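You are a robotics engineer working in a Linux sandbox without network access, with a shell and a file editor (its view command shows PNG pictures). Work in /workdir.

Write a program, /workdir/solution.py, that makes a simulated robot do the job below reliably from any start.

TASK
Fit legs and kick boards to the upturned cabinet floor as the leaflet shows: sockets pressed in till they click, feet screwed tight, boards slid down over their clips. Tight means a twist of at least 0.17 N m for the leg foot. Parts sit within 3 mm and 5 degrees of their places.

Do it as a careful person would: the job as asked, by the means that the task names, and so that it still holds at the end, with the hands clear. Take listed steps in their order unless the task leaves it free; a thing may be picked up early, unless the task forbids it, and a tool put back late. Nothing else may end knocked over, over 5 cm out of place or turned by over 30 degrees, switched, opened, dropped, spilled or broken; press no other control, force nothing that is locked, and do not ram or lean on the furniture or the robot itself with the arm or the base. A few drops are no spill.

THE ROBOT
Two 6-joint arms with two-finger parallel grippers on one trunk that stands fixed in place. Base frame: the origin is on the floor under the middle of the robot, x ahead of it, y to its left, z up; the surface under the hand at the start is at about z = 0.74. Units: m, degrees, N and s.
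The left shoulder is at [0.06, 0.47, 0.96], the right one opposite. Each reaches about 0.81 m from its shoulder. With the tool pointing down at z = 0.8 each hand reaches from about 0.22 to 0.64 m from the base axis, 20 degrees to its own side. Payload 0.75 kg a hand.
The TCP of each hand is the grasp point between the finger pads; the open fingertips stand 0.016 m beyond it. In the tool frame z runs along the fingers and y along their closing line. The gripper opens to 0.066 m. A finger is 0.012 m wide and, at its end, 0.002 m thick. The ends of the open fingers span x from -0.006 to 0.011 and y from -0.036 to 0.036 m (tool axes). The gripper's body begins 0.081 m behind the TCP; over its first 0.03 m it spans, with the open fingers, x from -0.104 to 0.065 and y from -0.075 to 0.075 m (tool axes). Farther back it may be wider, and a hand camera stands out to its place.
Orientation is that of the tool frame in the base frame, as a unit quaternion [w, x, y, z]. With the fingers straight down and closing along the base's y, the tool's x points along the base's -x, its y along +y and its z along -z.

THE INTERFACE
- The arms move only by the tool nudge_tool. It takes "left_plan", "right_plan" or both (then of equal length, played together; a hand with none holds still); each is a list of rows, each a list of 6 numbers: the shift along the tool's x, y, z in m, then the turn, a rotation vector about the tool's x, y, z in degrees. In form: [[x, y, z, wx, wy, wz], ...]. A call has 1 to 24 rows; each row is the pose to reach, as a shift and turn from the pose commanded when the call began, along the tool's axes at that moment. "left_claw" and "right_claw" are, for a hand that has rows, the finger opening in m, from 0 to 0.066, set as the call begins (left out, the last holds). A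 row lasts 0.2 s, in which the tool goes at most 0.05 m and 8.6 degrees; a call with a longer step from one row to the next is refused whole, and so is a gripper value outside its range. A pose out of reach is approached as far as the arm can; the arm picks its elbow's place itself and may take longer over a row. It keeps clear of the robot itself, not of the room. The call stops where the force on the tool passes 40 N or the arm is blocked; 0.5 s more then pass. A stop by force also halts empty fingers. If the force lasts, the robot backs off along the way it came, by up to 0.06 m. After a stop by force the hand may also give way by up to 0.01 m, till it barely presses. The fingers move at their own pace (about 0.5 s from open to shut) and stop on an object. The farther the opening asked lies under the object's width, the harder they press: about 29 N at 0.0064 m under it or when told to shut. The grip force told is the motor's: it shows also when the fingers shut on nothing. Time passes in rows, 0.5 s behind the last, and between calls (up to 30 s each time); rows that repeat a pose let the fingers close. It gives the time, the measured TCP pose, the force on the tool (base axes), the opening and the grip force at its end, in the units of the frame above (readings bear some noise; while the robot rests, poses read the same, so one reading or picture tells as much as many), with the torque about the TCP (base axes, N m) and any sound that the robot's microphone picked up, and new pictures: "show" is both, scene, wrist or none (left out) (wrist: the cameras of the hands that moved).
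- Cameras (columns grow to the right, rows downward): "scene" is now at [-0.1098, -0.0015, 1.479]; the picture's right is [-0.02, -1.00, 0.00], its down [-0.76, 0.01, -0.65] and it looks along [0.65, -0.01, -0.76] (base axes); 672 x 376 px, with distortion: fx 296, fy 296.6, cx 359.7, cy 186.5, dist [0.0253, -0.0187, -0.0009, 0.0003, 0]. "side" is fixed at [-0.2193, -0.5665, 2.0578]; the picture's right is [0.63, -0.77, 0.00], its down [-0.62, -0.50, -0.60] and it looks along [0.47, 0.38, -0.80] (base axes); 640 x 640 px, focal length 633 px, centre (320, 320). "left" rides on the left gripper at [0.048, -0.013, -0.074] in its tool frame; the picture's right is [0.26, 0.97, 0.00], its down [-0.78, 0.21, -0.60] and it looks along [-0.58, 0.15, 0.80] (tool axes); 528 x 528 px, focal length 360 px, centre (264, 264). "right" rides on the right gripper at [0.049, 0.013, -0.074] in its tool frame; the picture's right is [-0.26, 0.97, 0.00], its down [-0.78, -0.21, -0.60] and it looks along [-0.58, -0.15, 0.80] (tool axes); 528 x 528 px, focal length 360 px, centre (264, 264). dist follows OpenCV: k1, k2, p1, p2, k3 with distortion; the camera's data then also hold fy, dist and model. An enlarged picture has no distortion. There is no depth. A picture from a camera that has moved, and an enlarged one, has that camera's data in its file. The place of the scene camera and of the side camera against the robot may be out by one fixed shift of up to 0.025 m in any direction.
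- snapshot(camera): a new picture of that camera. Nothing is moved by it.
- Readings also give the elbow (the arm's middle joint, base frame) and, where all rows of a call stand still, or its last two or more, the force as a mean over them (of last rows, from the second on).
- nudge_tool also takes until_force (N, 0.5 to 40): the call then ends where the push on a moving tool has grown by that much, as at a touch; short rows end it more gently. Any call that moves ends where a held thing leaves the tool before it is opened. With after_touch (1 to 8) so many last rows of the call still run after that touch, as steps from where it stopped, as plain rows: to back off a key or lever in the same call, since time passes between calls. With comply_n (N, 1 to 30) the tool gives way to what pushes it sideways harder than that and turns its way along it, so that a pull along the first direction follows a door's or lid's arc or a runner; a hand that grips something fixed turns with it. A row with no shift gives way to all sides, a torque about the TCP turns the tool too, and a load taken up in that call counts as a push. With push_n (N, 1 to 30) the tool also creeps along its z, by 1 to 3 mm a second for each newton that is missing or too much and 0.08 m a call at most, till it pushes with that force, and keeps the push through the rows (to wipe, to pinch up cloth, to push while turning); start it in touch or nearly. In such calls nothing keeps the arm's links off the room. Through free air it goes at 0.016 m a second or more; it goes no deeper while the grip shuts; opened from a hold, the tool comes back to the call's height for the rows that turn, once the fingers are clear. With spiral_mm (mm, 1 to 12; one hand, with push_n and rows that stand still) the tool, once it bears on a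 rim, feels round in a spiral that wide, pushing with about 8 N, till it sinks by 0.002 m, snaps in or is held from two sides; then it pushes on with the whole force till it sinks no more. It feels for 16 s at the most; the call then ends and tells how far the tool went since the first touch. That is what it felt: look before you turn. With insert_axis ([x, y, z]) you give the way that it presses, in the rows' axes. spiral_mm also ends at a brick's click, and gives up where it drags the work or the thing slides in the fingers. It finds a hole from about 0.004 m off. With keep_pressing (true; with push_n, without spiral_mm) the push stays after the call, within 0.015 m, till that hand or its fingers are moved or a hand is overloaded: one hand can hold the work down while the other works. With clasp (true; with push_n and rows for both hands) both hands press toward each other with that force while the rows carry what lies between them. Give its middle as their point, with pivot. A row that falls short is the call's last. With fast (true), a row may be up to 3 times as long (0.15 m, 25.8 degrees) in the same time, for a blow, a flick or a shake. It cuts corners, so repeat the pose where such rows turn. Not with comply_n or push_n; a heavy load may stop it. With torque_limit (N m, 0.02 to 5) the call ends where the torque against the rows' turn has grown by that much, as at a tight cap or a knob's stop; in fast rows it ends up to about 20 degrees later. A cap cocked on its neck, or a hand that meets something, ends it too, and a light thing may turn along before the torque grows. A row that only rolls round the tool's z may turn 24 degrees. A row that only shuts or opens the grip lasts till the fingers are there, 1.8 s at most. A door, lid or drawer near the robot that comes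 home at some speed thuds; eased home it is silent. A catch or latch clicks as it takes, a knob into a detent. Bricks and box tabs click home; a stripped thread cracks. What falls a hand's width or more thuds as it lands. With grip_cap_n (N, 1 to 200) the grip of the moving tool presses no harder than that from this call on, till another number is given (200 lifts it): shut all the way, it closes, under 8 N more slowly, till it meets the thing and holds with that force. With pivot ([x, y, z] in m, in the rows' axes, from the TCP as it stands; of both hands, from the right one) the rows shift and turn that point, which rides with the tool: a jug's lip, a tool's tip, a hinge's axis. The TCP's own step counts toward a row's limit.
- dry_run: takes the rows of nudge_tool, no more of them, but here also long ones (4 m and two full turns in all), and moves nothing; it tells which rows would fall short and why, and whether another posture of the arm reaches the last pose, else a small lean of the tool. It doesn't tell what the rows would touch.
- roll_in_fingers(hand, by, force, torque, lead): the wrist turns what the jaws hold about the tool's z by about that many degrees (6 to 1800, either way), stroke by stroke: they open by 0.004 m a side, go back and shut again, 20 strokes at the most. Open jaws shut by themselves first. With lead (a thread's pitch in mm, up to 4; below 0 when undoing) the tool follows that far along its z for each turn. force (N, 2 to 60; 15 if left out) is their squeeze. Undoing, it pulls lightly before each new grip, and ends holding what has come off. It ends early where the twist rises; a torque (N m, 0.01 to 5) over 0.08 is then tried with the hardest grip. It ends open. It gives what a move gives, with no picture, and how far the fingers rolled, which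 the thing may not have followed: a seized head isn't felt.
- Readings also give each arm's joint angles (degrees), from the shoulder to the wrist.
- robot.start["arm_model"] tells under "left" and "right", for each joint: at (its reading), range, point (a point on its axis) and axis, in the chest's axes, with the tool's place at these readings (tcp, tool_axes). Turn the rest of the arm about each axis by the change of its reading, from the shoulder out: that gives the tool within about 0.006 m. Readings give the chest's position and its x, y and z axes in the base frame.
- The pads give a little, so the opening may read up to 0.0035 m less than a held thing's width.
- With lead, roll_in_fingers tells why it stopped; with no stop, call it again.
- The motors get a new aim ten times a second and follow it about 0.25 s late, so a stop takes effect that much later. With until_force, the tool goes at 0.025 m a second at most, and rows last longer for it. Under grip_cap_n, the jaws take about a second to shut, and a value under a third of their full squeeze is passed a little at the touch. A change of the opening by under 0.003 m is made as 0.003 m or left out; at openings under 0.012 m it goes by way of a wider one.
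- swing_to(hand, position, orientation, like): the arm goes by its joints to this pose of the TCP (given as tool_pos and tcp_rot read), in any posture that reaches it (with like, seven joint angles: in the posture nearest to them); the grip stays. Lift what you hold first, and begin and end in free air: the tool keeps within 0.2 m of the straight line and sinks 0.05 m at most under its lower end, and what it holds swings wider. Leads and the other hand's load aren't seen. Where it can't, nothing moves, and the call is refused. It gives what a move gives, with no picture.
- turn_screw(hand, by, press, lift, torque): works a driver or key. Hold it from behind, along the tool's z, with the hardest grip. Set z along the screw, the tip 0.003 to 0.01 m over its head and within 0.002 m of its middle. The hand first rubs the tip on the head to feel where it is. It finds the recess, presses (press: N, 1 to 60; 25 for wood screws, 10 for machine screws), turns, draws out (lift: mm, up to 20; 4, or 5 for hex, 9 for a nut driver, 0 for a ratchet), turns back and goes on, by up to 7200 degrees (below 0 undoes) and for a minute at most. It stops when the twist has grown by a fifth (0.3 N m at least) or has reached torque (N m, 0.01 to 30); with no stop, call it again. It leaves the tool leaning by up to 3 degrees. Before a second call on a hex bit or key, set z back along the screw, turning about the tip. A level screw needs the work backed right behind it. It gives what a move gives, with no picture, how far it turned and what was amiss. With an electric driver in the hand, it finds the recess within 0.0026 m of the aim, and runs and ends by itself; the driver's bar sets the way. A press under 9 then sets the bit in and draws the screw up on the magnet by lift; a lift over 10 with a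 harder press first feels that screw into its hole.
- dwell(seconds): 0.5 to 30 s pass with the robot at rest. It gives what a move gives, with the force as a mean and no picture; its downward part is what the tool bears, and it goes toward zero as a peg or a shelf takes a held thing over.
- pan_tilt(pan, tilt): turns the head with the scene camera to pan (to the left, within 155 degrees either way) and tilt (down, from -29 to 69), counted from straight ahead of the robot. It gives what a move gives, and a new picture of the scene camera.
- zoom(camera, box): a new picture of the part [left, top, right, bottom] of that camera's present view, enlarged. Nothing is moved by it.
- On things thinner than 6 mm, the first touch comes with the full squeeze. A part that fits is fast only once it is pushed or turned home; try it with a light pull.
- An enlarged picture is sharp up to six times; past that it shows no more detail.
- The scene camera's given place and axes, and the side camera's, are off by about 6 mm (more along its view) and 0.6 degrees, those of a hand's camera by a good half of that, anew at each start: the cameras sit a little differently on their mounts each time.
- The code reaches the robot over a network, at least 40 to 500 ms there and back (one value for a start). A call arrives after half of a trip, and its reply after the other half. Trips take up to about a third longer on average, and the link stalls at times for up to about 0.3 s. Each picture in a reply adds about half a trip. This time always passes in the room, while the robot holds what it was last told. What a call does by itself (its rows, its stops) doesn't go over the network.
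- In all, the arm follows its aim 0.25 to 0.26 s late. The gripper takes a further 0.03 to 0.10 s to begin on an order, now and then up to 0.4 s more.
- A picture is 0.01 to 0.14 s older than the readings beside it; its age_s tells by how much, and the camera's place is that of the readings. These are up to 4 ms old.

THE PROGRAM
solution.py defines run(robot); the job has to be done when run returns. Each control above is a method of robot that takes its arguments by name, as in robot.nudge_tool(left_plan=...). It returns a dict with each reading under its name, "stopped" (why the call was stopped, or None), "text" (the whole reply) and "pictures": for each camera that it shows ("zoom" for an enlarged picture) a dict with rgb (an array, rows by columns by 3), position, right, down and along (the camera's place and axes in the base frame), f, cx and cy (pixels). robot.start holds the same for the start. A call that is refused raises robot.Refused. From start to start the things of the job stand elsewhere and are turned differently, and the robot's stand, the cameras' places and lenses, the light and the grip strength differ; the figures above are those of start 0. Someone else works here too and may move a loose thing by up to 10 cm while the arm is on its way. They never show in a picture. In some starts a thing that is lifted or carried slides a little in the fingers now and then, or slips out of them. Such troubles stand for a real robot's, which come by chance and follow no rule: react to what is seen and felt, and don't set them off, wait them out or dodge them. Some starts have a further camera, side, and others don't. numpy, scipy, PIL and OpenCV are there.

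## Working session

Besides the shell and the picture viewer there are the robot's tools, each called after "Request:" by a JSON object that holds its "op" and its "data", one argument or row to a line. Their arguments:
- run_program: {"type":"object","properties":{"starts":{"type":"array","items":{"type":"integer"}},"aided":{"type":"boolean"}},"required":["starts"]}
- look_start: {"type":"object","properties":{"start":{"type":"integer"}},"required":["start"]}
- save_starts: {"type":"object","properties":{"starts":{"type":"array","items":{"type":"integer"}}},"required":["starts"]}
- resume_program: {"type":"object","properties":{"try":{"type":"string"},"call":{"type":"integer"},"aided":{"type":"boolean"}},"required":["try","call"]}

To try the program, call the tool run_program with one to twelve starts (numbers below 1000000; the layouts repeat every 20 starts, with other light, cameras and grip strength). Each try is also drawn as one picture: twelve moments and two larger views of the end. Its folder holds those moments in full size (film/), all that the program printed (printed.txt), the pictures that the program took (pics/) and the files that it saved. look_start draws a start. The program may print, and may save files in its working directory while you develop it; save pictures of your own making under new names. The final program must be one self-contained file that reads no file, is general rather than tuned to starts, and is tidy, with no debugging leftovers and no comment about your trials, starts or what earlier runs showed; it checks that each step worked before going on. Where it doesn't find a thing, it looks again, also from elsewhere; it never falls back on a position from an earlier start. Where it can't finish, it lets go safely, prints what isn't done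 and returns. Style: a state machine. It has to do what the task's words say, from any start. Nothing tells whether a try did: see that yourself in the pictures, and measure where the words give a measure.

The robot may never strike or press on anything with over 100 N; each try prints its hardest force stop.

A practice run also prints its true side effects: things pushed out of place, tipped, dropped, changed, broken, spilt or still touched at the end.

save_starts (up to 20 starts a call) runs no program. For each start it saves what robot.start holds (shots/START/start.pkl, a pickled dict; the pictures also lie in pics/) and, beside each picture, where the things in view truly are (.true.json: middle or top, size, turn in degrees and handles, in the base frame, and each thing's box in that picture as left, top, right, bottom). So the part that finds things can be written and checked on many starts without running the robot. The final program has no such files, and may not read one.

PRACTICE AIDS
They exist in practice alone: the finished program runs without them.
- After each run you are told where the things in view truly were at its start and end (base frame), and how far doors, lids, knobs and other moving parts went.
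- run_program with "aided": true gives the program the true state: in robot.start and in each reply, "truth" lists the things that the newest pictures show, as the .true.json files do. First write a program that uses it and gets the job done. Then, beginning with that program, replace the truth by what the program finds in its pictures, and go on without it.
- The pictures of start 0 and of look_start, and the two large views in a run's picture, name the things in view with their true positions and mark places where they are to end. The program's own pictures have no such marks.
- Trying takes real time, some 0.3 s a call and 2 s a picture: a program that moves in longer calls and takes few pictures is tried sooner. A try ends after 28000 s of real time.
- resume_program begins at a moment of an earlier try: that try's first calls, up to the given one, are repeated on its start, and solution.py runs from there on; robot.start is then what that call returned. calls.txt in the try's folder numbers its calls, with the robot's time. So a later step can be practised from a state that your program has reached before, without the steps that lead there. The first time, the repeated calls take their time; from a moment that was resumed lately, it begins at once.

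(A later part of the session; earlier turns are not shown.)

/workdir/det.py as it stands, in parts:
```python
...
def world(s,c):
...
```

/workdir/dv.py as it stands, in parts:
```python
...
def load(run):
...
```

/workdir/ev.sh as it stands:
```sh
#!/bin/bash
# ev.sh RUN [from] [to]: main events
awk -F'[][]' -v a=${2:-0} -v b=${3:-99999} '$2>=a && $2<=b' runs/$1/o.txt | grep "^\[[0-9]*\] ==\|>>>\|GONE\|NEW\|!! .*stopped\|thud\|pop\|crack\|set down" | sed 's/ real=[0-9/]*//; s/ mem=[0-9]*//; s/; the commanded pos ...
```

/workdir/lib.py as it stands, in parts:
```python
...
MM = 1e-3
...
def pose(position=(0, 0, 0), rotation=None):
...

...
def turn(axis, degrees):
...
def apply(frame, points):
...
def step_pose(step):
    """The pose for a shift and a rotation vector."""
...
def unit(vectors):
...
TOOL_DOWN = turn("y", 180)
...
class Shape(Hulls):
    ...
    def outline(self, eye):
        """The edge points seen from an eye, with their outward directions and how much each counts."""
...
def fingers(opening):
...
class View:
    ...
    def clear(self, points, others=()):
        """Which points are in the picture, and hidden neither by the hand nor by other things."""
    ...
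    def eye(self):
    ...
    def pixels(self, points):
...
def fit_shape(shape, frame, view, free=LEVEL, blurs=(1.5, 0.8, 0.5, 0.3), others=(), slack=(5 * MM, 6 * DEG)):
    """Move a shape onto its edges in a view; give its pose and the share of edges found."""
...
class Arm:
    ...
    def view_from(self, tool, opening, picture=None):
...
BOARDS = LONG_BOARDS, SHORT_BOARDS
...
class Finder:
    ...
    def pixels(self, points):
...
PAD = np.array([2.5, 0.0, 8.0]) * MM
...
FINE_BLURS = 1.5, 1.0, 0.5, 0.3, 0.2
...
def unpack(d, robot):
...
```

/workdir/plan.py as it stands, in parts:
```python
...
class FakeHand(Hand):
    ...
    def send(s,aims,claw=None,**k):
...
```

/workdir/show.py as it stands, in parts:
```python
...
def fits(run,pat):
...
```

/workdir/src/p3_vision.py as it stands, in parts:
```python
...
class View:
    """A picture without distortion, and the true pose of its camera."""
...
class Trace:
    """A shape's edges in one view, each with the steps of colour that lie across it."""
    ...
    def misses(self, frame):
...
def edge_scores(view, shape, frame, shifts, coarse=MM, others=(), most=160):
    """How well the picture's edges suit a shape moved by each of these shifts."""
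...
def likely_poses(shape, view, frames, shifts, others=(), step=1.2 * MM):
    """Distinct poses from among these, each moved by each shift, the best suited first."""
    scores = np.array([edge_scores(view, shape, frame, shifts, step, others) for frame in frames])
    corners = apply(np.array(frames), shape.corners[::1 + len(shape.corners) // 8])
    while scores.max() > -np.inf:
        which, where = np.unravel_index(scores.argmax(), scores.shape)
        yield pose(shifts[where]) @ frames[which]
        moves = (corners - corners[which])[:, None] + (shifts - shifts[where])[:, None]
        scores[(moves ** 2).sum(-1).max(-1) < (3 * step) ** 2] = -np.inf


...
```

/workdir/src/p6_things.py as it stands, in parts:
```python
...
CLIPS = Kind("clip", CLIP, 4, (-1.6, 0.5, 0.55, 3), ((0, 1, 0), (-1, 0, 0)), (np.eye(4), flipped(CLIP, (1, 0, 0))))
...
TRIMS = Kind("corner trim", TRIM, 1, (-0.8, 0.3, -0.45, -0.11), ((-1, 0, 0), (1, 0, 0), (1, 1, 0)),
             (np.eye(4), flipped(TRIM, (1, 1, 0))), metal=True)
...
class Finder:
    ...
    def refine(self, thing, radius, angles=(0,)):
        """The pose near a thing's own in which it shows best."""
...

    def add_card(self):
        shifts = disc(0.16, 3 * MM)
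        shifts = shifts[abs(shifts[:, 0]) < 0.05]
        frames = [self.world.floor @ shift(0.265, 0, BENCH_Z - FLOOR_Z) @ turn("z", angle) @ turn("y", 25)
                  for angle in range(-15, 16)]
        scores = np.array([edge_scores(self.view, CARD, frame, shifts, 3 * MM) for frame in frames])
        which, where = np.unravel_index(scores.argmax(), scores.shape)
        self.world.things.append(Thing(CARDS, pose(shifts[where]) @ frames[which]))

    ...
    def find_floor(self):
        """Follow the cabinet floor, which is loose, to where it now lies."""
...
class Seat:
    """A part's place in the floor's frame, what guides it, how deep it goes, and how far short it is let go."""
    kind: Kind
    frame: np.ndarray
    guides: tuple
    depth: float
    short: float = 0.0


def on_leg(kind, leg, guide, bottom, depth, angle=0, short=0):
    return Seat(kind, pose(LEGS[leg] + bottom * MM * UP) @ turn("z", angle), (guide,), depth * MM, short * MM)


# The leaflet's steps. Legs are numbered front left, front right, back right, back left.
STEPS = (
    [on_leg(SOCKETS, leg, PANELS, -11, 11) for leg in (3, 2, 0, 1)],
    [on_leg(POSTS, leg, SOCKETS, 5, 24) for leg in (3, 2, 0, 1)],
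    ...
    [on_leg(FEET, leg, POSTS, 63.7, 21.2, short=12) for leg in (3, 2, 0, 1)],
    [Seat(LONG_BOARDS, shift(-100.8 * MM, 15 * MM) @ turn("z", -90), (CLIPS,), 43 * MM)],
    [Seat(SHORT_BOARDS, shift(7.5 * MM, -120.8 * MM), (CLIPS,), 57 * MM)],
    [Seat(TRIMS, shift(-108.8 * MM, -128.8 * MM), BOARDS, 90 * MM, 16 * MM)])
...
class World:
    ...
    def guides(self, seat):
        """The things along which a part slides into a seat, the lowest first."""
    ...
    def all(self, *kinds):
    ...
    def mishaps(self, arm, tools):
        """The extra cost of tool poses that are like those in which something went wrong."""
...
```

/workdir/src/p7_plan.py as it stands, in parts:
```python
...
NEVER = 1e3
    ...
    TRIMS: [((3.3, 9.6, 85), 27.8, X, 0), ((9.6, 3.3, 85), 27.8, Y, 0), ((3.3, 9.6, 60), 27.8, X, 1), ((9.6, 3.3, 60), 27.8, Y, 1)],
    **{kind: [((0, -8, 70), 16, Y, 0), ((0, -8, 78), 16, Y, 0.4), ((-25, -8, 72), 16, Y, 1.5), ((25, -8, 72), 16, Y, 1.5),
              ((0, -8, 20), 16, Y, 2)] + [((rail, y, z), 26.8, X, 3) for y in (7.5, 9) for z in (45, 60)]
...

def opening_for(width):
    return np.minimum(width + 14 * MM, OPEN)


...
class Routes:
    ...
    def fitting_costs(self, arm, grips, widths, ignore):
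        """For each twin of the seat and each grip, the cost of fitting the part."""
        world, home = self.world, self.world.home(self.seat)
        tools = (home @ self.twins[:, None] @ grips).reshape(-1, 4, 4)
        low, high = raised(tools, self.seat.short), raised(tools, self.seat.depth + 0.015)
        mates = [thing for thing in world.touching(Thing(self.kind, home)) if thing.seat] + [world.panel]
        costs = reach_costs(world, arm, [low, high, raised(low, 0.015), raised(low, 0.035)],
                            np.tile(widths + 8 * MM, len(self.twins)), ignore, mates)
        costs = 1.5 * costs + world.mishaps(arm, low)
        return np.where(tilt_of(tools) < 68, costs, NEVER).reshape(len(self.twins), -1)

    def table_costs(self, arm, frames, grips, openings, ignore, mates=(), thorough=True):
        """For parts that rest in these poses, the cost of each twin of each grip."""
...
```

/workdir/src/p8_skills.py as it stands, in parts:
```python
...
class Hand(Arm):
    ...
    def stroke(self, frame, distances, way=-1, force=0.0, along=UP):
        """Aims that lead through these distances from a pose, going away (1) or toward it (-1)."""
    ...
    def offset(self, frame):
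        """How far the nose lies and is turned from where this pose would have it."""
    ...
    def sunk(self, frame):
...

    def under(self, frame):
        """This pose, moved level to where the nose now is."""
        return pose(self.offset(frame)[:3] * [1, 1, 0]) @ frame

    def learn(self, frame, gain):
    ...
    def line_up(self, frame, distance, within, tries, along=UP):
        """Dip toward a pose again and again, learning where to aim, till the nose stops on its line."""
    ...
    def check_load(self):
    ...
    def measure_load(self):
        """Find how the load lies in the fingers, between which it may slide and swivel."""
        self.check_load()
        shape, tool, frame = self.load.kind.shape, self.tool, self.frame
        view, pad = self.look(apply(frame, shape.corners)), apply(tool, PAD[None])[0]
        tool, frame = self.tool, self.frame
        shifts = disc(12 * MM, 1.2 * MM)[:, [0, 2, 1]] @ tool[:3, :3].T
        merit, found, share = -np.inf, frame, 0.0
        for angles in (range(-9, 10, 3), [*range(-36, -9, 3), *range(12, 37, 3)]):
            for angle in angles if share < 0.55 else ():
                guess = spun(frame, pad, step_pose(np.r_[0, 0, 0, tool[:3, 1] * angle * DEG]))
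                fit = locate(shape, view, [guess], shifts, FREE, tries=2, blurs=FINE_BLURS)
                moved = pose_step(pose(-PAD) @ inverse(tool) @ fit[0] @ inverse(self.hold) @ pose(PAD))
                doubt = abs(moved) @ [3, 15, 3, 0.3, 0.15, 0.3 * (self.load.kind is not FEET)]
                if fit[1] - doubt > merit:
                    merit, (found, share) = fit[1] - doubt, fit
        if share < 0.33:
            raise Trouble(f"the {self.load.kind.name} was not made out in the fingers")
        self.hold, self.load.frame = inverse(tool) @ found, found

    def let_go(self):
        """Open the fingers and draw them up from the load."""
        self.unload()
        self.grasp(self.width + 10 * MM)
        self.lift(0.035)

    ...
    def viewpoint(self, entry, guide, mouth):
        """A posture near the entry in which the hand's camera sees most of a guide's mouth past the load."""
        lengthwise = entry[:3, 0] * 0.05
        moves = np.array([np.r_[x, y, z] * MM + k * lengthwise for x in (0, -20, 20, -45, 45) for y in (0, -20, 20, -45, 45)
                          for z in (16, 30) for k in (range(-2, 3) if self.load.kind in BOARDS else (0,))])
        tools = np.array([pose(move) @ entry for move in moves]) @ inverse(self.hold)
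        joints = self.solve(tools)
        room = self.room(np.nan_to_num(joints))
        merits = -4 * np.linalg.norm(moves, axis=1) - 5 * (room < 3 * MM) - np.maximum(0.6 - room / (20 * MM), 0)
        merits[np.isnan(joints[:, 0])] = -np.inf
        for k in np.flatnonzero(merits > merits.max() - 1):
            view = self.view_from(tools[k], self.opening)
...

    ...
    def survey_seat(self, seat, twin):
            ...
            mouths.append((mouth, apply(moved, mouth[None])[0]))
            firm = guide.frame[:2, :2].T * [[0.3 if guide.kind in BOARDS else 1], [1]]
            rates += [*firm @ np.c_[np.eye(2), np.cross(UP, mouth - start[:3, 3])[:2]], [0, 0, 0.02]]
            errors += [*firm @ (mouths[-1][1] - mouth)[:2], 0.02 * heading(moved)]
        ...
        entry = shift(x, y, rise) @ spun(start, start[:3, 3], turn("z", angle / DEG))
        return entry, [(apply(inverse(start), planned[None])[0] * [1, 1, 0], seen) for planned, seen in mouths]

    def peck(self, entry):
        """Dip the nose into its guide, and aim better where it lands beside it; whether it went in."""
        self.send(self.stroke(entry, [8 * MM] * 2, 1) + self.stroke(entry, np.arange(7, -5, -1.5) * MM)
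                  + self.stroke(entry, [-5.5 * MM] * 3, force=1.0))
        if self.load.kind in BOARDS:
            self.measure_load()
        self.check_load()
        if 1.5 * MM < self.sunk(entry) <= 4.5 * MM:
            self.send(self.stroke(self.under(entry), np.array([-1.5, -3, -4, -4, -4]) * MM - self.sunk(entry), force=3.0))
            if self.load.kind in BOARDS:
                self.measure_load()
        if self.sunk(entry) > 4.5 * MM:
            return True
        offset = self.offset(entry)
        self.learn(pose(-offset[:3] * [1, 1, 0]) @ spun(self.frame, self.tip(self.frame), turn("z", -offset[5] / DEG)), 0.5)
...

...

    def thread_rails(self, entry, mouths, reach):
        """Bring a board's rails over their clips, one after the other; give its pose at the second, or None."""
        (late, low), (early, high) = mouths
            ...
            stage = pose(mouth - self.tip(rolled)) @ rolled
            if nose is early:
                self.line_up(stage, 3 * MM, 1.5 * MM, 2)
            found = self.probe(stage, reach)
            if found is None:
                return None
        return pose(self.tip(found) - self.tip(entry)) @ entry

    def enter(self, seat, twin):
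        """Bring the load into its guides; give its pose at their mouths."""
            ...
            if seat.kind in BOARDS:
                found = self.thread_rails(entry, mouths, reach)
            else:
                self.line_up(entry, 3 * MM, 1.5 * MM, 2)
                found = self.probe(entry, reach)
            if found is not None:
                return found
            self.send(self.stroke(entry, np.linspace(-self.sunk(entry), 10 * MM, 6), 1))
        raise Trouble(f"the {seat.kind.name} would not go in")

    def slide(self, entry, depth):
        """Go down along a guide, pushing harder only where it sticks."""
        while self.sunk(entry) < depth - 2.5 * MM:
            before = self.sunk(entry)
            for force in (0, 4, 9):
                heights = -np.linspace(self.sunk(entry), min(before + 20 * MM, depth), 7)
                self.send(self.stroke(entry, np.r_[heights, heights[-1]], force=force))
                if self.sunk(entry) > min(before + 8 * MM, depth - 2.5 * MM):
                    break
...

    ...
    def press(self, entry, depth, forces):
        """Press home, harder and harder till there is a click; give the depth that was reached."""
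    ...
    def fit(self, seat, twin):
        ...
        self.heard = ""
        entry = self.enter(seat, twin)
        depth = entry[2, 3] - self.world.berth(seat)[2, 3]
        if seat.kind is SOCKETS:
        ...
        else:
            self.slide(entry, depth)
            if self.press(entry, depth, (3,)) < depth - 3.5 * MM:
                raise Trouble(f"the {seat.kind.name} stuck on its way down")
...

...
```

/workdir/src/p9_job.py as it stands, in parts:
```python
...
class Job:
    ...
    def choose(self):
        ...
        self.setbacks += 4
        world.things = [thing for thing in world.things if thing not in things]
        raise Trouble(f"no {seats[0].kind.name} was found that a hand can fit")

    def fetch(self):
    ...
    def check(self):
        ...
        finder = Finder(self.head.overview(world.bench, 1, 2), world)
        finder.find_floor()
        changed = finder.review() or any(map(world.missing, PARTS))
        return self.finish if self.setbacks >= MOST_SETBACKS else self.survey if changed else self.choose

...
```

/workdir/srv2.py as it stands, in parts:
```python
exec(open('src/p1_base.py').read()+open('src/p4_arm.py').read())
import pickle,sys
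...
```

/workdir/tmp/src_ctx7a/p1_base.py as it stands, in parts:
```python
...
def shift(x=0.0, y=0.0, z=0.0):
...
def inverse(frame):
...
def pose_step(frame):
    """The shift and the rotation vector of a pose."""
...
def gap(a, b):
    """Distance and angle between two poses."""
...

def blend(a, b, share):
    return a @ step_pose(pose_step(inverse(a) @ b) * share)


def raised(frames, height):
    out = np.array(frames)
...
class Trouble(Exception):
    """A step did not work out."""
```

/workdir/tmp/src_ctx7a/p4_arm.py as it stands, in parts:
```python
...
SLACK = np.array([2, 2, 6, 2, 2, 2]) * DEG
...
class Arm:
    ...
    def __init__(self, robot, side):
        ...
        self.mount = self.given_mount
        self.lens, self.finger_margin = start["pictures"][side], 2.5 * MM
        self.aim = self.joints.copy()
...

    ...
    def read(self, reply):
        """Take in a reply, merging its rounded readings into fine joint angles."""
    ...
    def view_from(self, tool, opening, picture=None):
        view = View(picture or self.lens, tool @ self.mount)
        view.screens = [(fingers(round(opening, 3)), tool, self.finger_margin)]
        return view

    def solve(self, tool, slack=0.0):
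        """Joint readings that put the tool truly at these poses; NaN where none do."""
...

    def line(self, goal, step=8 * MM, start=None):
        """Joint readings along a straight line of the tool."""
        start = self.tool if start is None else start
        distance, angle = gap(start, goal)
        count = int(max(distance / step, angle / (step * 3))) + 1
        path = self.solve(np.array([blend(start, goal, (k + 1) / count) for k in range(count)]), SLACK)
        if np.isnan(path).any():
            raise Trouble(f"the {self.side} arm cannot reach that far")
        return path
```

View /workdir/tmp/s.jpg

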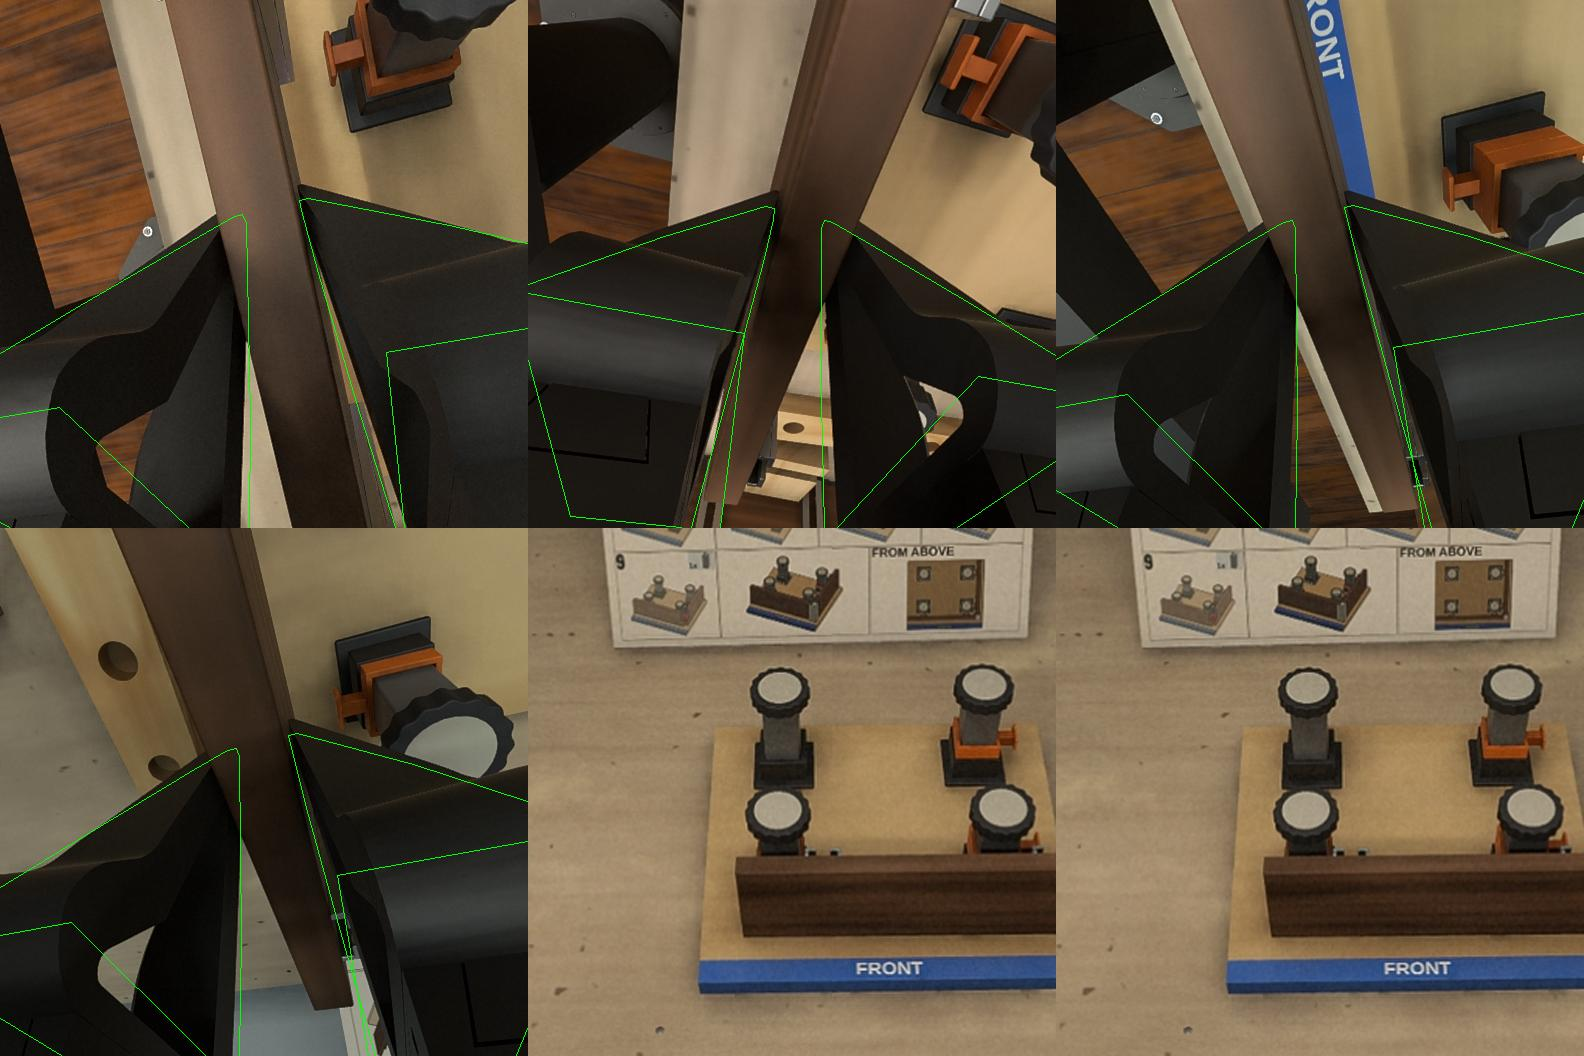

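```bash
cd /workdir
cat > tmp/obs.py <<'E'
import sys; sys.path.insert(0,'/workdir')
from lib import *
import pickle
st=pickle.load(open(sorted(__import__('glob').glob('/workdir/runs/028_start36/s0*.pkl'))[-1],'rb'))
class Rb: pass
job=unpack(st,Rb())
def sigma(h,kind,grip,width,spread):
    tool=grip; v=h.view_from(tool,width+spread); shape=kind.shape
    idx,pts,side,trust=shape.outline(v.eye)
    seen=v.clear(pts); idx,pts,trust=idx[seen],pts[seen],trust[seen]
    px=v.pixels(pts); ways=unit(v.pixels(pts+MM*shape.tangents[idx])-px); n=ways[:,::-1]*[1,-1]
    rates=np.array([((v.pixels(apply(step_pose(1e-5*s),pts))-px)*n).sum(1)/1e-5 for s in np.eye(6)]).T
    H=(rates.T*trust)@rates/0.7**2+np.diag(1/np.repeat([0.02,0.2],3)**2)
    C=np.linalg.inv(H)
    return np.sqrt(C[0,0])*1e3, np.sqrt(C[1,1])*1e3, np.sqrt(C[2,2])*1e3
for kind in BOARDS:
  for h in job.hands[1:]:
    for x,z in ((0,70),(0,78),(-15,72),(15,72),(-25,72),(25,72)):
      for flip in (0,180):
        row=[]
        for angle in range(-40,41,10):
            g=pose(np.array([x,-8,z])*MM)@turn('z',flip)@turn('y',angle)@TOOL_DOWN@pose(-PAD)
            row.append('%4.1f/%4.1f'%(min(9.9,sigma(h,kind,g,.0155,0)[0]),min(9.9,sigma(h,kind,g,.0155,4*MM)[0])))
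        cam=(g@h.mount)[:3,3]
        print(kind.name[:5],h.side[0],'%3d'%x,z,'%3d'%flip,'rail' if cam[1]>0 else 'out ',' '.join(row))
E
python3 tmp/obs.py
```

```text
long  r   0 70   0 rail  0.2/ 0.2  0.1/ 0.1  9.9/ 2.8  9.9/ 2.5  2.2/ 2.1  3.1/ 0.2  0.4/ 0.2  0.4/ 0.2  0.5/ 0.2
long  r   0 70 180 out   4.0/ 3.9  2.2/ 1.4  1.6/ 1.2  1.2/ 0.9  0.8/ 0.7  0.8/ 0.6  0.7/ 0.6  0.6/ 0.5  1.0/ 0.5
long  r   0 78   0 rail  0.1/ 0.1  0.5/ 0.5  9.9/ 2.8  9.9/ 2.4  2.6/ 2.1  0.2/ 0.1  0.2/ 0.1  0.4/ 0.2  0.5/ 0.2
long  r   0 78 180 out   3.0/ 2.9  2.0/ 1.5  1.6/ 1.2  1.2/ 0.9  0.9/ 0.7  0.8/ 0.6  0.6/ 0.6  0.5/ 0.5  0.5/ 0.4
long  r -15 72   0 rail  0.1/ 0.1  0.1/ 0.1  0.1/ 0.1  0.1/ 0.1  0.1/ 0.1  0.1/ 0.1  0.3/ 0.1  0.5/ 0.1  0.2/ 0.1
long  r -15 72 180 out   3.1/ 2.9  1.9/ 1.2  1.5/ 1.0  1.5/ 0.8  1.1/ 0.6  1.0/ 0.5  0.8/ 0.5  0.8/ 0.4  1.1/ 0.5
long  r  15 72   0 rail  0.3/ 0.3  0.5/ 0.5  9.9/ 2.4  9.9/ 2.1  2.0/ 1.8  9.9/ 3.3  0.2/ 0.1  0.7/ 0.2  0.5/ 0.2
long  r  15 72 180 out   4.5/ 4.4  2.6/ 1.7  1.9/ 1.4  1.5/ 1.1  0.9/ 0.8  1.0/ 0.8  0.8/ 0.8  2.8/ 2.8  0.4/ 0.4
long  r -25 72   0 rail  0.1/ 0.1  0.1/ 0.1  0.1/ 0.1  0.1/ 0.1  0.1/ 0.1  0.1/ 0.1  0.2/ 0.1  0.2/ 0.1  0.2/ 0.1
long  r -25 72 180 out   4.9/ 2.5  2.4/ 1.1  2.0/ 0.9  1.6/ 0.7  1.0/ 0.7  1.0/ 0.6  0.8/ 0.5  0.7/ 0.4  1.2/ 0.4
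long  r  25 72   0 rail  0.4/ 0.4  0.4/ 0.4  0.4/ 0.4  9.9/ 1.9  2.1/ 1.7  9.9/ 1.9  9.9/ 7.6  0.2/ 0.1  0.1/ 0.1
long  r  25 72 180 out   0.3/ 0.3  0.4/ 0.4  2.2/ 1.5  1.6/ 1.2  1.2/ 0.9  1.1/ 0.9  2.6/ 1.8  0.3/ 0.3  3.5/ 3.5
short r   0 70   0 rail  0.2/ 0.2  0.1/ 0.1  0.4/ 0.3  9.9/ 1.6  2.0/ 1.5  9.9/ 1.8  0.1/ 0.1  0.4/ 0.2  0.5/ 0.2
short r   0 70 180 out   0.2/ 0.2  0.1/ 0.1  0.2/ 0.1  0.1/ 0.1  0.2/ 0.2  0.2/ 0.2  0.2/ 0.2  0.2/ 0.2  0.3/ 0.2
short r   0 78   0 rail  0.1/ 0.1  0.4/ 0.4  0.4/ 0.4  0.4/ 0.3  9.9/ 1.6  1.5/ 1.4  0.2/ 0.1  0.1/ 0.1  0.5/ 0.2
short r   0 78 180 out   0.2/ 0.2  0.1/ 0.1  0.2/ 0.2  0.2/ 0.2  0.2/ 0.2  0.2/ 0.1  0.2/ 0.2  0.2/ 0.2  0.2/ 0.2
short r -15 72   0 rail  0.1/ 0.1  0.1/ 0.1  0.1/ 0.1  0.2/ 0.2  0.9/ 0.3  0.1/ 0.1  0.3/ 0.1  0.1/ 0.1  0.3/ 0.1
short r -15 72 180 out   0.3/ 0.3  0.3/ 0.2  0.4/ 0.4  1.1/ 0.8  0.9/ 0.7  0.7/ 0.5  0.7/ 0.4  0.3/ 0.3  0.3/ 0.2
short r  15 72   0 rail  0.2/ 0.2  0.4/ 0.4  0.4/ 0.3  0.3/ 0.3  9.9/ 1.3  1.3/ 1.2  9.9/ 1.4  0.4/ 0.1  0.1/ 0.1
short r  15 72 180 out   0.2/ 0.2  0.1/ 0.1  0.1/ 0.1  0.1/ 0.1  0.1/ 0.1  0.1/ 0.1  0.2/ 0.2  0.2/ 0.2  0.3/ 0.3
short r -25 72   0 rail  0.1/ 0.1  0.1/ 0.1  0.1/ 0.1  0.1/ 0.1  0.1/ 0.1  0.1/ 0.1  0.2/ 0.1  0.2/ 0.1  0.2/ 0.1
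short r -25 72 180 out   4.4/ 2.5  2.6/ 1.0  2.1/ 0.9  1.7/ 0.7  1.4/ 0.6  0.8/ 0.5  0.7/ 0.4  0.6/ 0.4  0.4/ 0.3
short r  25 72   0 rail  0.2/ 0.2  0.3/ 0.3  0.4/ 0.4  0.3/ 0.3  0.3/ 0.2  1.3/ 1.2  9.9/ 1.2  0.7/ 0.1  0.5/ 0.1
short r  25 72 180 out   0.4/ 0.4  0.2/ 0.2  0.2/ 0.2  0.1/ 0.1  0.1/ 0.1  0.1/ 0.1  0.2/ 0.2  0.2/ 0.2  0.4/ 0.3
```

```bash
cd /workdir; cp -r src tmp/src_ctx8a; cat > tmp/mask.py <<'E'
import sys; sys.path.insert(0,'/workdir')
from show import *
import collections
rows=collections.defaultdict(list)
for run in ('028_start36','028_start21','028_start33'):
    for d in fits(run,''):
        v=d['views'][0]
        if 'gap' not in v.d or d['share']<.4: continue
        out=[]
        for spread in (0,4*MM):
            v.screens=[(fingers(round(v.d['gap']+spread,3)),v.d['tool'],2.5*MM)]
            out.append(fit_shape(d['shape'],d['found'],v,d['free'],FINE_BLURS[1:],d['others']))
        c=d['shape'].corners
        rows[d['who'],d['kind']].append((out[0][1],out[1][1],np.linalg.norm(apply(out[0][0],c)-apply(out[1][0],c),axis=1).max()*1e3))
for k,r in sorted(rows.items()):
    r=np.array(r); print(k,len(r),'share %.2f -> %.2f'%tuple(r[:,:2].mean(0)),'moved med %.2f p90 %.2f max %.2f'%tuple(np.percentile(r[:,2],[50,90,100])))
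E
python3 tmp/mask.py; for r in 21 33 36; do grep -h "NEW" runs/028_start$r/o.txt | cut -c1-220 | head -4; done
```

```text
[65]   NEW [('strip', 513, -160, 0.29, 'up')] missing []
[79]   NEW [('socket', 408, 303, 0.79, 'up')] missing []
[870]   NEW [('strip', 514, -171, 0.59, 'up')] missing []
[891]   NEW [('short ', 494, -87, 0.67, 'LYING')] missing []
[66]   NEW [('strip', 454, -282, 0.48, 'up')] missing []
[748]   NEW [('foot', 664, -299, 0.43, 'LYING')] missing []
[1242]   NEW [('corner', 707, 174, 0.45, 'LYING')] missing []
[1256]   NEW [('corner', 708, 156, 0.45, 'LYING')] missing []
[66]   NEW [] missing []
[561]   NEW [('foot', 662, -153, 0.85, 'up'), ('foot', 707, -321, 0.81, 'up'), ('foot', 541, -374, 0.8, 'up')] missing []
[1061]   NEW [('corner', 732, 265, 0.44, 'LYING')] missing []
[1075]   NEW [('corner', 739, -13, 0.42, 'LYING')] missing []Traceback (most recent call last):
  File "/workdir/tmp/mask.py", line 11, in <module>
    v.screens=[(fingers(round(v.d['gap']+spread,3)),v.d['tool'],2.5*MM)]
                ~~~~~~~^^^^^^^^^^^^^^^^^^^^^^^^^^^^
  File "/workdir/dv.py", line 11, in fingers
    if 'gap' in v.d and v.tag!='hand': v.screens=[(Hulls(finger(1,v.d['gap'])+finger(-1,v.d['gap'])),v.d['tool'],m)]
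                ^^^
AttributeError: 'float' object has no attribute 'd'
```

```bash
cd /workdir; sed -i 's/(fingers(round/(lib.fingers(round/; s/^import collections/import collections, lib/' tmp/mask.py; python3 tmp/mask.py; ./ev.sh 028_start33 1060 1300 | head -50
```

```text
('gauge', 'clip') 29 share 0.72 -> 0.72 moved med 0.00 p90 0.00 max 0.00
('gauge', 'corner trim') 2 share 0.41 -> 0.41 moved med 0.00 p90 0.00 max 0.00
('gauge', 'foot') 107 share 0.54 -> 0.54 moved med 0.00 p90 0.00 max 0.79
('gauge', 'long board') 6 share 0.72 -> 0.70 moved med 0.02 p90 0.05 max 0.06
('gauge', 'post') 13 share 0.74 -> 0.74 moved med 0.00 p90 0.00 max 0.00
('gauge', 'short board') 5 share 0.71 -> 0.71 moved med 0.07 p90 0.27 max 0.40
('measure_guide', 'clip') 27 share 0.69 -> 0.69 moved med 0.00 p90 0.05 max 2.93
('measure_guide', 'floor') 15 share 0.85 -> 0.85 moved med 0.00 p90 0.00 max 0.11
('measure_guide', 'long board') 4 share 0.77 -> 0.77 moved med 0.00 p90 0.08 max 0.11
('measure_guide', 'post') 25 share 0.74 -> 0.74 moved med 0.00 p90 0.03 max 0.42
('measure_guide', 'short board') 4 share 0.80 -> 0.80 moved med 0.00 p90 0.00 max 0.00
('measure_guide', 'socket') 13 share 0.75 -> 0.75 moved med 0.00 p90 0.00 max 0.00
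('measure_load', 'clip') 31 share 0.82 -> 0.82 moved med 0.06 p90 0.09 max 0.19
('measure_load', 'corner trim') 10 share 0.74 -> 0.75 moved med 0.05 p90 0.11 max 0.17
('measure_load', 'foot') 26 share 0.61 -> 0.59 moved med 0.47 p90 1.18 max 1.51
('measure_load', 'long board') 27 share 0.89 -> 0.85 moved med 0.42 p90 1.86 max 5.49
('measure_load', 'post') 27 share 0.76 -> 0.78 moved med 0.20 p90 1.65 max 2.87
('measure_load', 'short board') 64 share 0.84 -> 0.81 moved med 0.32 p90 2.36 max 6.58
('measure_load', 'socket') 30 share 0.79 -> 0.79 moved med 0.10 p90 0.26 max 0.78
('sight', 'clip') 15 share 0.78 -> 0.78 moved med 0.00 p90 0.00 max 0.00
('sight', 'corner trim') 3 share 0.61 -> 0.61 moved med 0.00 p90 0.00 max 0.00
('sight', 'foot') 9 share 0.49 -> 0.49 moved med 0.00 p90 0.00 max 0.00
('sight', 'long board') 6 share 0.71 -> 0.71 moved med 0.00 p90 0.12 max 0.25
('sight', 'post') 13 share 0.67 -> 0.67 moved med 0.00 p90 0.00 max 0.00
('sight', 'short board') 14 share 0.68 -> 0.66 moved med 0.00 p90 0.45 max 0.91
('sight', 'socket') 14 share 0.76 -> 0.76 moved med 0.00 p90 0.00 max 0.00
[1067]  the short board stuck on its way down.
[1068]   set down at [272.   9. 740.]
[1081] == inspect t=2569
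[1092] == short board #17 right at [276.   9. 785.] tilt 10 cost 0.1 t=2594
[1122]  the short board stuck on its way down.
[1123]   set down at [272.  -3. 740.]
[1136] == inspect t=2704
[1147] == short board #17 right at [276.  -3. 785.] tilt 10 cost 0.4 t=2730
[1186] == corner trim #18 right at [ 698. -472.  785.] tilt 20 cost 0.2 t=2814
[1226] == inspect t=2907
[1242]   NEW [('corner', 707, 174, 0.45, 'LYING')] missing []
[1242] == corner trim #18 left at [707. 174. 754.] tilt 45 cost 11.1 t=2927
[1244]  a corner trim is not where it was.
[1256]   NEW [('corner', 708, 156, 0.45, 'LYING')] missing []
[1256] == corner trim #18 left at [708. 156. 754.] tilt 40 cost 13.0 t=2978
[1259]  no corner trim was found that a hand can fit.
[1272]   NEW [('corner', 716, 13, 0.46, 'LYING')] missing []
[1272]  no corner trim was found that a hand can fit.
[1280]   NEW [('corner', 273, -228, 0.52, 'LYING')] missing []
[1280]  no corner trim was found that a hand can fit.
[1288]   NEW [('corner', 708, 156, 0.46, 'LYING')] missing []
[1288] == corner trim #18 left at [708. 156. 754.] tilt 45 cost 13.6 t=3062
[1290]  a corner trim is not where it was.
```

```bash
cd /workdir; python3 - <<'E'
import re
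def sub(path, old, new, count=1):
    s=open(path).read(); assert s.count(old)>=1, (path, old); assert count!=1 or s.count(old)==1,(path,old,s.count(old)); open(path,'w').write(s.replace(old,new))
p3,p4,p6,p7,p8,p9=[f'src/{n}' for n in ('p3_vision.py','p4_arm.py','p6_things.py','p7_plan.py','p8_skills.py','p9_job.py')]
sub(p3,'''    """Distinct poses from among these, each moved by each shift, the best suited first."""
    scores = np.array([edge_scores(view, shape, frame, shifts, step, others) for frame in frames])
''','''    """Distinct poses from among these, each moved by each shift, the best suited and least moved first."""
    scores = np.array([edge_scores(view, shape, frame, shifts, step, others) for frame in frames])
    scores *= 1 - 0.05 * np.linalg.norm(shifts, axis=1) / abs(shifts).max()
''')
sub(p4,'''        view = View(picture or self.lens, tool @ self.mount)
        view.screens = [(fingers(round(opening, 3)), tool, self.finger_margin)]
''','''        """The camera's view past the fingers; a narrow gap between them is kept open to their very faces."""
        view = View(picture or self.lens, tool @ self.mount)
        view.screens = [(fingers(round(max(opening, 0.02), 3)), tool, 2.5 * MM)]
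''')
sub(p4,'''self.lens, self.finger_margin = start["pictures"][side], 2.5 * MM''','''self.lens = start["pictures"][side]''')
sub(p4,'''
    def line(self, goal, step=8 * MM, start=None):
        """Joint readings along a straight line of the tool."""
        start = self.tool if start is None else start
        distance, angle = gap(start, goal)
        count = int(max(distance / step, angle / (step * 3))) + 1
        path = self.solve(np.array([blend(start, goal, (k + 1) / count) for k in range(count)]), SLACK)
        if np.isnan(path).any():
            raise Trouble(f"the {self.side} arm cannot reach that far")
        return path
''','')
sub('src/p1_base.py','''def blend(a, b, share):
    return a @ step_pose(pose_step(inverse(a) @ b) * share)


''','')
sub(p6,'''    """A part's place in the floor's frame, what guides it, how deep it goes, and how far short it is let go."""
    kind: Kind
    frame: np.ndarray
    guides: tuple
    depth: float
    short: float = 0.0
''','''    """A part's place in the floor's frame, what guides it, how deep it goes, and how far short it is let go.

    For a board, away is the sense along its length that leads from the corner.
    """
    kind: Kind
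    frame: np.ndarray
    guides: tuple
    depth: float
    short: float = 0.0
    away: int = 0

    def aside(self, lengthwise, outward):
        """A board's shift by so many millimetres away from the corner and from the legs."""
        return shift(self.away * lengthwise * MM, -abs(self.away) * outward * MM)
''')
sub(p6,'(CLIPS,), 43 * MM)]','(CLIPS,), 43 * MM, away=-1)]')
sub(p6,'(CLIPS,), 57 * MM)]','(CLIPS,), 57 * MM, away=1)]')
sub(p6,'''    def add_card(self):''','''    def review_boards(self):
        """Count a board as loose again if it shows beside its seat."""
        for board in (board for board in self.world.all(*BOARDS) if board.seat):
            frame = self.refine(board, 0.04)
            if gap(frame, board.frame)[0] > 6 * MM:
                board.frame, board.seat, board.fast = frame, None, False

    def add_card(self):''')
sub(p7,'''((-25, -8, 72), 16, Y, 1.5), ((25, -8, 72), 16, Y, 1.5),''','''((-20, -8, 71), 16, Y, 0.3), ((20, -8, 71), 16, Y, 0.3),''')
sub(p7,'''def opening_for(width):''','''def vagueness(arm, kind, grip, width):
    """How far a part may lie off along its x in this grip, for all that the hand's camera shows of it."""
    trace = Trace(arm.view_from(grip, width), kind.shape, np.eye(4), MM)
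    if len(trace.index) < 6:
        return np.inf
    rates = np.array([trace.misses(step_pose(1e-5 * step)) for step in np.eye(6)]) / 1e-5
    return np.sqrt(np.linalg.inv(rates @ rates.T + np.eye(6))[0, 0])


def opening_for(width):''')
sub(p7,'''        costs = 1.5 * costs + world.mishaps(arm, low)
''','''        costs = 1.5 * costs + world.mishaps(arm, low)
        for k in np.flatnonzero(costs < NEVER) if self.kind in BOARDS else ():
            costs[k] += min(vagueness(arm, self.kind, grips[k], widths[k]) / (0.6 * MM), 3) ** 2
''')
sub(p8,'''                doubt = abs(moved) @ [3, 15, 3,''','''                doubt = abs(moved) @ [4, 15, 3,''')
sub(p8,'''    def let_go(self):''','''    def feel_load(self):
        """Check the load after a touch; a long one swivels easily and is measured again."""
        if self.load.kind in (*BOARDS, TRIMS):
            self.measure_load()
        self.check_load()

    def let_go(self):''')
sub(p8,'''        lengthwise = entry[:3, 0] * 0.05
        moves = np.array([np.r_[x, y, z] * MM + k * lengthwise for x in (0, -20, 20, -45, 45) for y in (0, -20, 20, -45, 45)
                          for z in (16, 30) for k in (range(-2, 3) if self.load.kind in BOARDS else (0,))])
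''','''        if self.load.kind in BOARDS:
            moves = np.array(list(itertools.product(range(-100, 101, 25), (-20, -40, -60), (16, 30)))) * MM @ entry[:3, :3].T
        else:
            moves = np.array(list(itertools.product(*[(0, -20, 20, -45, 45)] * 2, (16, 30)))) * MM
''')
sub(p8,'''            firm = guide.frame[:2, :2].T * [[0.3 if guide.kind in BOARDS else 1], [1]]
''','''            firm = guide.frame[:2, :2].T[guide.kind in BOARDS:]
''')
sub(p8,'''        return entry, [(apply(inverse(start), planned[None])[0] * [1, 1, 0], seen) for planned, seen in mouths]
''','''        return entry, [(apply(inverse(start), planned[None])[0] * [1, 1, 0], seen) for planned, seen in mouths]

    def between_boards(self, seat, entry, mouths):
        """The trim's entry, moved clear of the boards' ends; a board that leaves it no room has to be fitted anew."""
        for board, (nose, mouth) in zip(self.world.guides(seat), mouths):
            away = board.seat.away * board.frame[:3, 0]
            taken = (apply(entry, nose[None])[0] - mouth) @ away - 0.5 * MM
            if taken > 1.3 * MM:
                board.seat, board.fast = None, False
                raise Trouble(f"the {board.kind.name} stands too far into the corner")
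            entry = pose(-away * max(taken, 0) / 2) @ entry
        return entry
''')
sub(p8,'''        if self.load.kind in BOARDS:
            self.measure_load()
        self.check_load()
        if 1.5 * MM < self.sunk(entry) <= 4.5 * MM:
            self.send(self.stroke(self.under(entry), np.array([-1.5, -3, -4, -4, -4]) * MM - self.sunk(entry), force=3.0))
            if self.load.kind in BOARDS:
                self.measure_load()
        if self.sunk(entry) > 4.5 * MM:
            return True
''','''        self.feel_load()
        if 1.5 * MM < self.sunk(entry) <= 4.5 * MM and not self.astray(entry):
            self.send(self.stroke(self.under(entry), np.array([-1.5, -3, -4, -4, -4]) * MM - self.sunk(entry), force=3.0))
            self.feel_load()
        if self.sunk(entry) > 4.5 * MM and not self.astray(entry):
            return True
''')
sub(p8,'''    def under(self, frame):''','''    def astray(self, frame, by=4 * MM):
        return np.linalg.norm(self.offset(frame)[:2]) > by

    def under(self, frame):''')
sub(p8,'''    def thread_rails(self, entry, mouths, reach):
        """Bring a board's rails over their clips, one after the other; give its pose at the second, or None."""''','''    def thread_rails(self, seat, entry, mouths, reach):
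        """Bring a board in from the side and its rails over their clips in turn; give its pose at the second, or None."""''')
sub(p8,'''            if nose is early:
                self.line_up(stage, 3 * MM, 1.5 * MM, 2)
''','''            if nose is early:
                self.send(self.stroke(stage @ seat.aside(6, 20), [12 * MM] * 3))
                self.line_up(stage @ seat.aside(3, 6), 3 * MM, 2.5 * MM, 3)
                self.line_up(stage, 3 * MM, 1.5 * MM, 3)
''')
sub(p8,'''                found = self.thread_rails(entry, mouths, reach)
            else:
                self.line_up(entry, 3 * MM, 1.5 * MM, 2)
''','''                found = self.thread_rails(seat, entry, mouths, reach)
            else:
                entry = self.between_boards(seat, entry, mouths) if seat.kind is TRIMS else entry
                self.line_up(entry, 3 * MM, 1.5 * MM, 3)
''')
sub(p8,'''            self.send(self.stroke(entry, np.linspace(-self.sunk(entry), 10 * MM, 6), 1))
''','''            self.send(self.stroke(entry, np.linspace(-self.sunk(entry), 10 * MM, 6), 1)
                      + self.stroke(entry @ seat.aside(6, 20), [10 * MM] * 2, 1))
''')
sub(p8,'''    def slide(self, entry, depth):
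        """Go down along a guide, pushing harder only where it sticks."""
        while self.sunk(entry) < depth - 2.5 * MM:
            before = self.sunk(entry)
            for force in (0, 4, 9):
                heights = -np.linspace(self.sunk(entry), min(before + 20 * MM, depth), 7)
                self.send(self.stroke(entry, np.r_[heights, heights[-1]], force=force))
''','''    def slide(self, entry, depth, steered=False):
        """Go down along a guide, pushing harder only where it sticks; if steered, hold to the line within the play."""
        while self.sunk(entry) < depth - 2.5 * MM:
            before = self.sunk(entry)
            self.learn(raised(entry, -before), 0.4 * steered)
            for force in (0, 4, 9):
                heights = -np.linspace(self.sunk(entry), min(before + (12 if steered else 20) * MM, depth), 7)
                self.send(self.stroke(entry, np.r_[heights, heights[-1]], force=force))
                if self.astray(entry, 6 * MM):
                    raise Trouble("the hand was pushed off its line")
''')
sub(p8,'''        entry = self.enter(seat, twin)
''','''        entry = self.enter(seat, twin) @ seat.aside(1.2, 0.3)
''')
sub(p8,'''            self.slide(entry, depth)
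            if self.press(entry, depth, (3,))''','''            self.slide(entry, depth, steered=seat.kind in BOARDS)
            if self.press(entry, depth, (3,))''')
sub(p9,'''        finder.find_floor()
''','''        finder.find_floor()
        finder.review_boards()
''')
sub(p9,'''        world.things = [thing for thing in world.things if thing not in things]
''','''        world.things = [thing for thing in world.things if thing not in things]
        world.phantoms += things
''')
E
grep -n "blend\|\.line(" src/*.py dev_rec.py plan.py; cat plan.py; sed -n 125,152p src/p6*
```

```text
"""offline kinematic run of the whole Job with perfect perception"""
from det import *
import lib, traceback
class Fake:
    start=pickle.load(open('/workdir/shots/0/start.pkl','rb'))
    class Refused(Exception): pass
LOG=[]
class FakeHand(Hand):
    pad=0; rows=0; calls=0; rise=0
    def send(s,aims,claw=None,**k):
        rows=s.rows_to(aims,3 if k.get('fast') else 1); FakeHand.rows+=len(rows); FakeHand.calls+=1+len(rows)//24
        s.aim=aims[-1]; q=s.aim-s.lead(s.aim,s.sense); s.joints=s.aim-s.lead(q,s.sense)
        if claw is not None: s.opening=max(min(claw,OPEN),s.pad)
    def follow(s,path,claw=None,extra=0.):
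        if len(path)>8 and s.travelling:
            c=np.array([s.joints,*path]); p=np.linspace(c[:-1],c[1:],6).reshape(-1,6); r=s.room(p).min()
            if r<2*MM: LOG.append(f'[room {r*1e3:.0f}]')
        Hand.follow(s,path,claw,extra)
    travelling=False
    def travel(s,*a):
        s.travelling=True
        try: Hand.travel(s,*a)
        finally: s.travelling=False
    def swing(s,j): s.aim=j+s.lead(j,0); s.joints=j; s.sense=np.zeros(6)
    def sight(s,t): pass
    def take(s,p):
        s.pad=p.width-.6*MM; Hand.take(s,p); s.pad=0
    def measure_load(s): s.load.frame=s.tool@s.hold
    def check_load(s): pass
    def measure_guide(s,g,m): return np.eye(4)
    def clicked(s): return True
    def yield_to(s,*a,**k): return 0
    def set_down(s,f): LOG.append('down'); Hand.set_down(s,f)
    def gauge(s,t,*a):
        h=s.world.home(t.seat)
        if t.kind is FEET: t.frame=raised(h,max(t.frame[2,3]-h[2,3]-s.rise,0)); s.rise=0
        elif s.tamped: t.frame=h
        s.tamped=False
        return t.frame[2,3]-h[2,3]
    tamped=False
    def tamp(s,t,tool): LOG.append(f'tamp{s.side[0]}{tilt_of(tool):.0f}'); s.tamped=True; Hand.tamp(s,t,tool)
    def turn_wheel(s,tools,sq):
        Hand.turn_wheel(s,tools,sq); s.rise+=len(tools)*5/360*PITCH; return .4 if sq>10 else .1
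    def screw(s,f,sw): LOG.append(f'sw{s.side[0]}{len(sw)*5}/{tilt_of(sw[0]):.0f}'); Hand.screw(s,f,sw)
class FakeJob(Job):
    def check(s): s.clear_for(); return s.choose if s.setbacks<8 else None
    def survey(s): return None
    def fetch(s):
        p=s.pick; n=SEATS.index(s.routes.seat)
        if p.cost>4 or n>15 or s.routes.world is not s.world: LOG.append(f'{p.thing.kind.name[:2]}{n}{p.arm.side[0]}{tilt_of(p.thing.frame@p.approach):.0f}c{p.cost:.0f}')
        else: LOG.append(p.arm.side[0])
        return Job.fetch(s)
def said(*a):
    LOG.append('<<'+str(a[0])+'>>')
    if sys.exc_info()[1] is not None and not isinstance(sys.exc_info()[1],Trouble): LOG.append(traceback.format_exc())
lib.print=said
def make(s):
    V,c=L(s); W=world(s,c); j=FakeJob(Fake); j.hands=[FakeHand(Fake,d['side']) for d in c['arms']]; j.world=W
    for h,d in zip(j.hands,c['arms']): h.__dict__.update(d); h.world=W; h.swing(h.rest); h.parked=True
    return j
if __name__=='__main__':
    for s in map(int,sys.argv[1:]):
        LOG.clear(); FakeHand.rows=FakeHand.calls=0; t0=time.time(); j=make(s); j.run(j.choose)
        print(s,f'{time.time()-t0:.0f}s n={j.fetches} rows={FakeHand.rows} calls={FakeHand.calls}',' '.join(LOG),flush=True)
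        y, x = np.indices(small.shape[:2]) / max(small.shape) - 0.5
        terms = np.dstack([x ** i * y ** j for i in range(4) for j in range(4 - i)]).astype(np.float32)
        bare = self.grid[self.sample(self.hidden(self.world.things), self.grid) == 0][::5]
        if len(bare) < 100:
            return np.median(small, (0, 1))
        known, shades = self.sample(terms, bare), self.sample(small, bare)
        level = np.median(shades, 0)
        misses = shades - level
        for width in (0.3, 0.15, 0.1, 0.07):
            weighted = known.T * np.exp(-(misses.mean(1) / width) ** 2 - (misses.std(1) / 0.04) ** 2)
            factors = np.linalg.solve(weighted @ known + 0.02 * np.eye(known.shape[1]), weighted @ (shades - level))
            misses = shades - level - known @ factors
        return level + terms @ factors

    def pixels(self, points):
        return (self.view.pixels(points) + 0.5) / self.shrink - 0.5

    def sample(self, image, points):
        x, y = np.moveaxis(np.clip(self.pixels(points).round(), 0, np.array(image.shape[1::-1]) - 1).astype(int), -1, 0)
        return image[y, x]

    def paint(self, mask, hulls, frame, margin):
        for cloud in hulls.clouds:
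            cloud = apply(frame, cloud)
            depth = ((cloud - self.view.eye) @ self.view.frame[:3, 2]).clip(0.02)
            outline = cv2.convexHull(self.pixels(cloud).clip(-5000, 5000).round().astype(np.int32))
            cv2.fillConvexPoly(mask, outline, 1)
            cv2.polylines(mask, [outline], True, 1, 1 + int(2 * margin * self.view.focal / depth.mean() / self.shrink))
```

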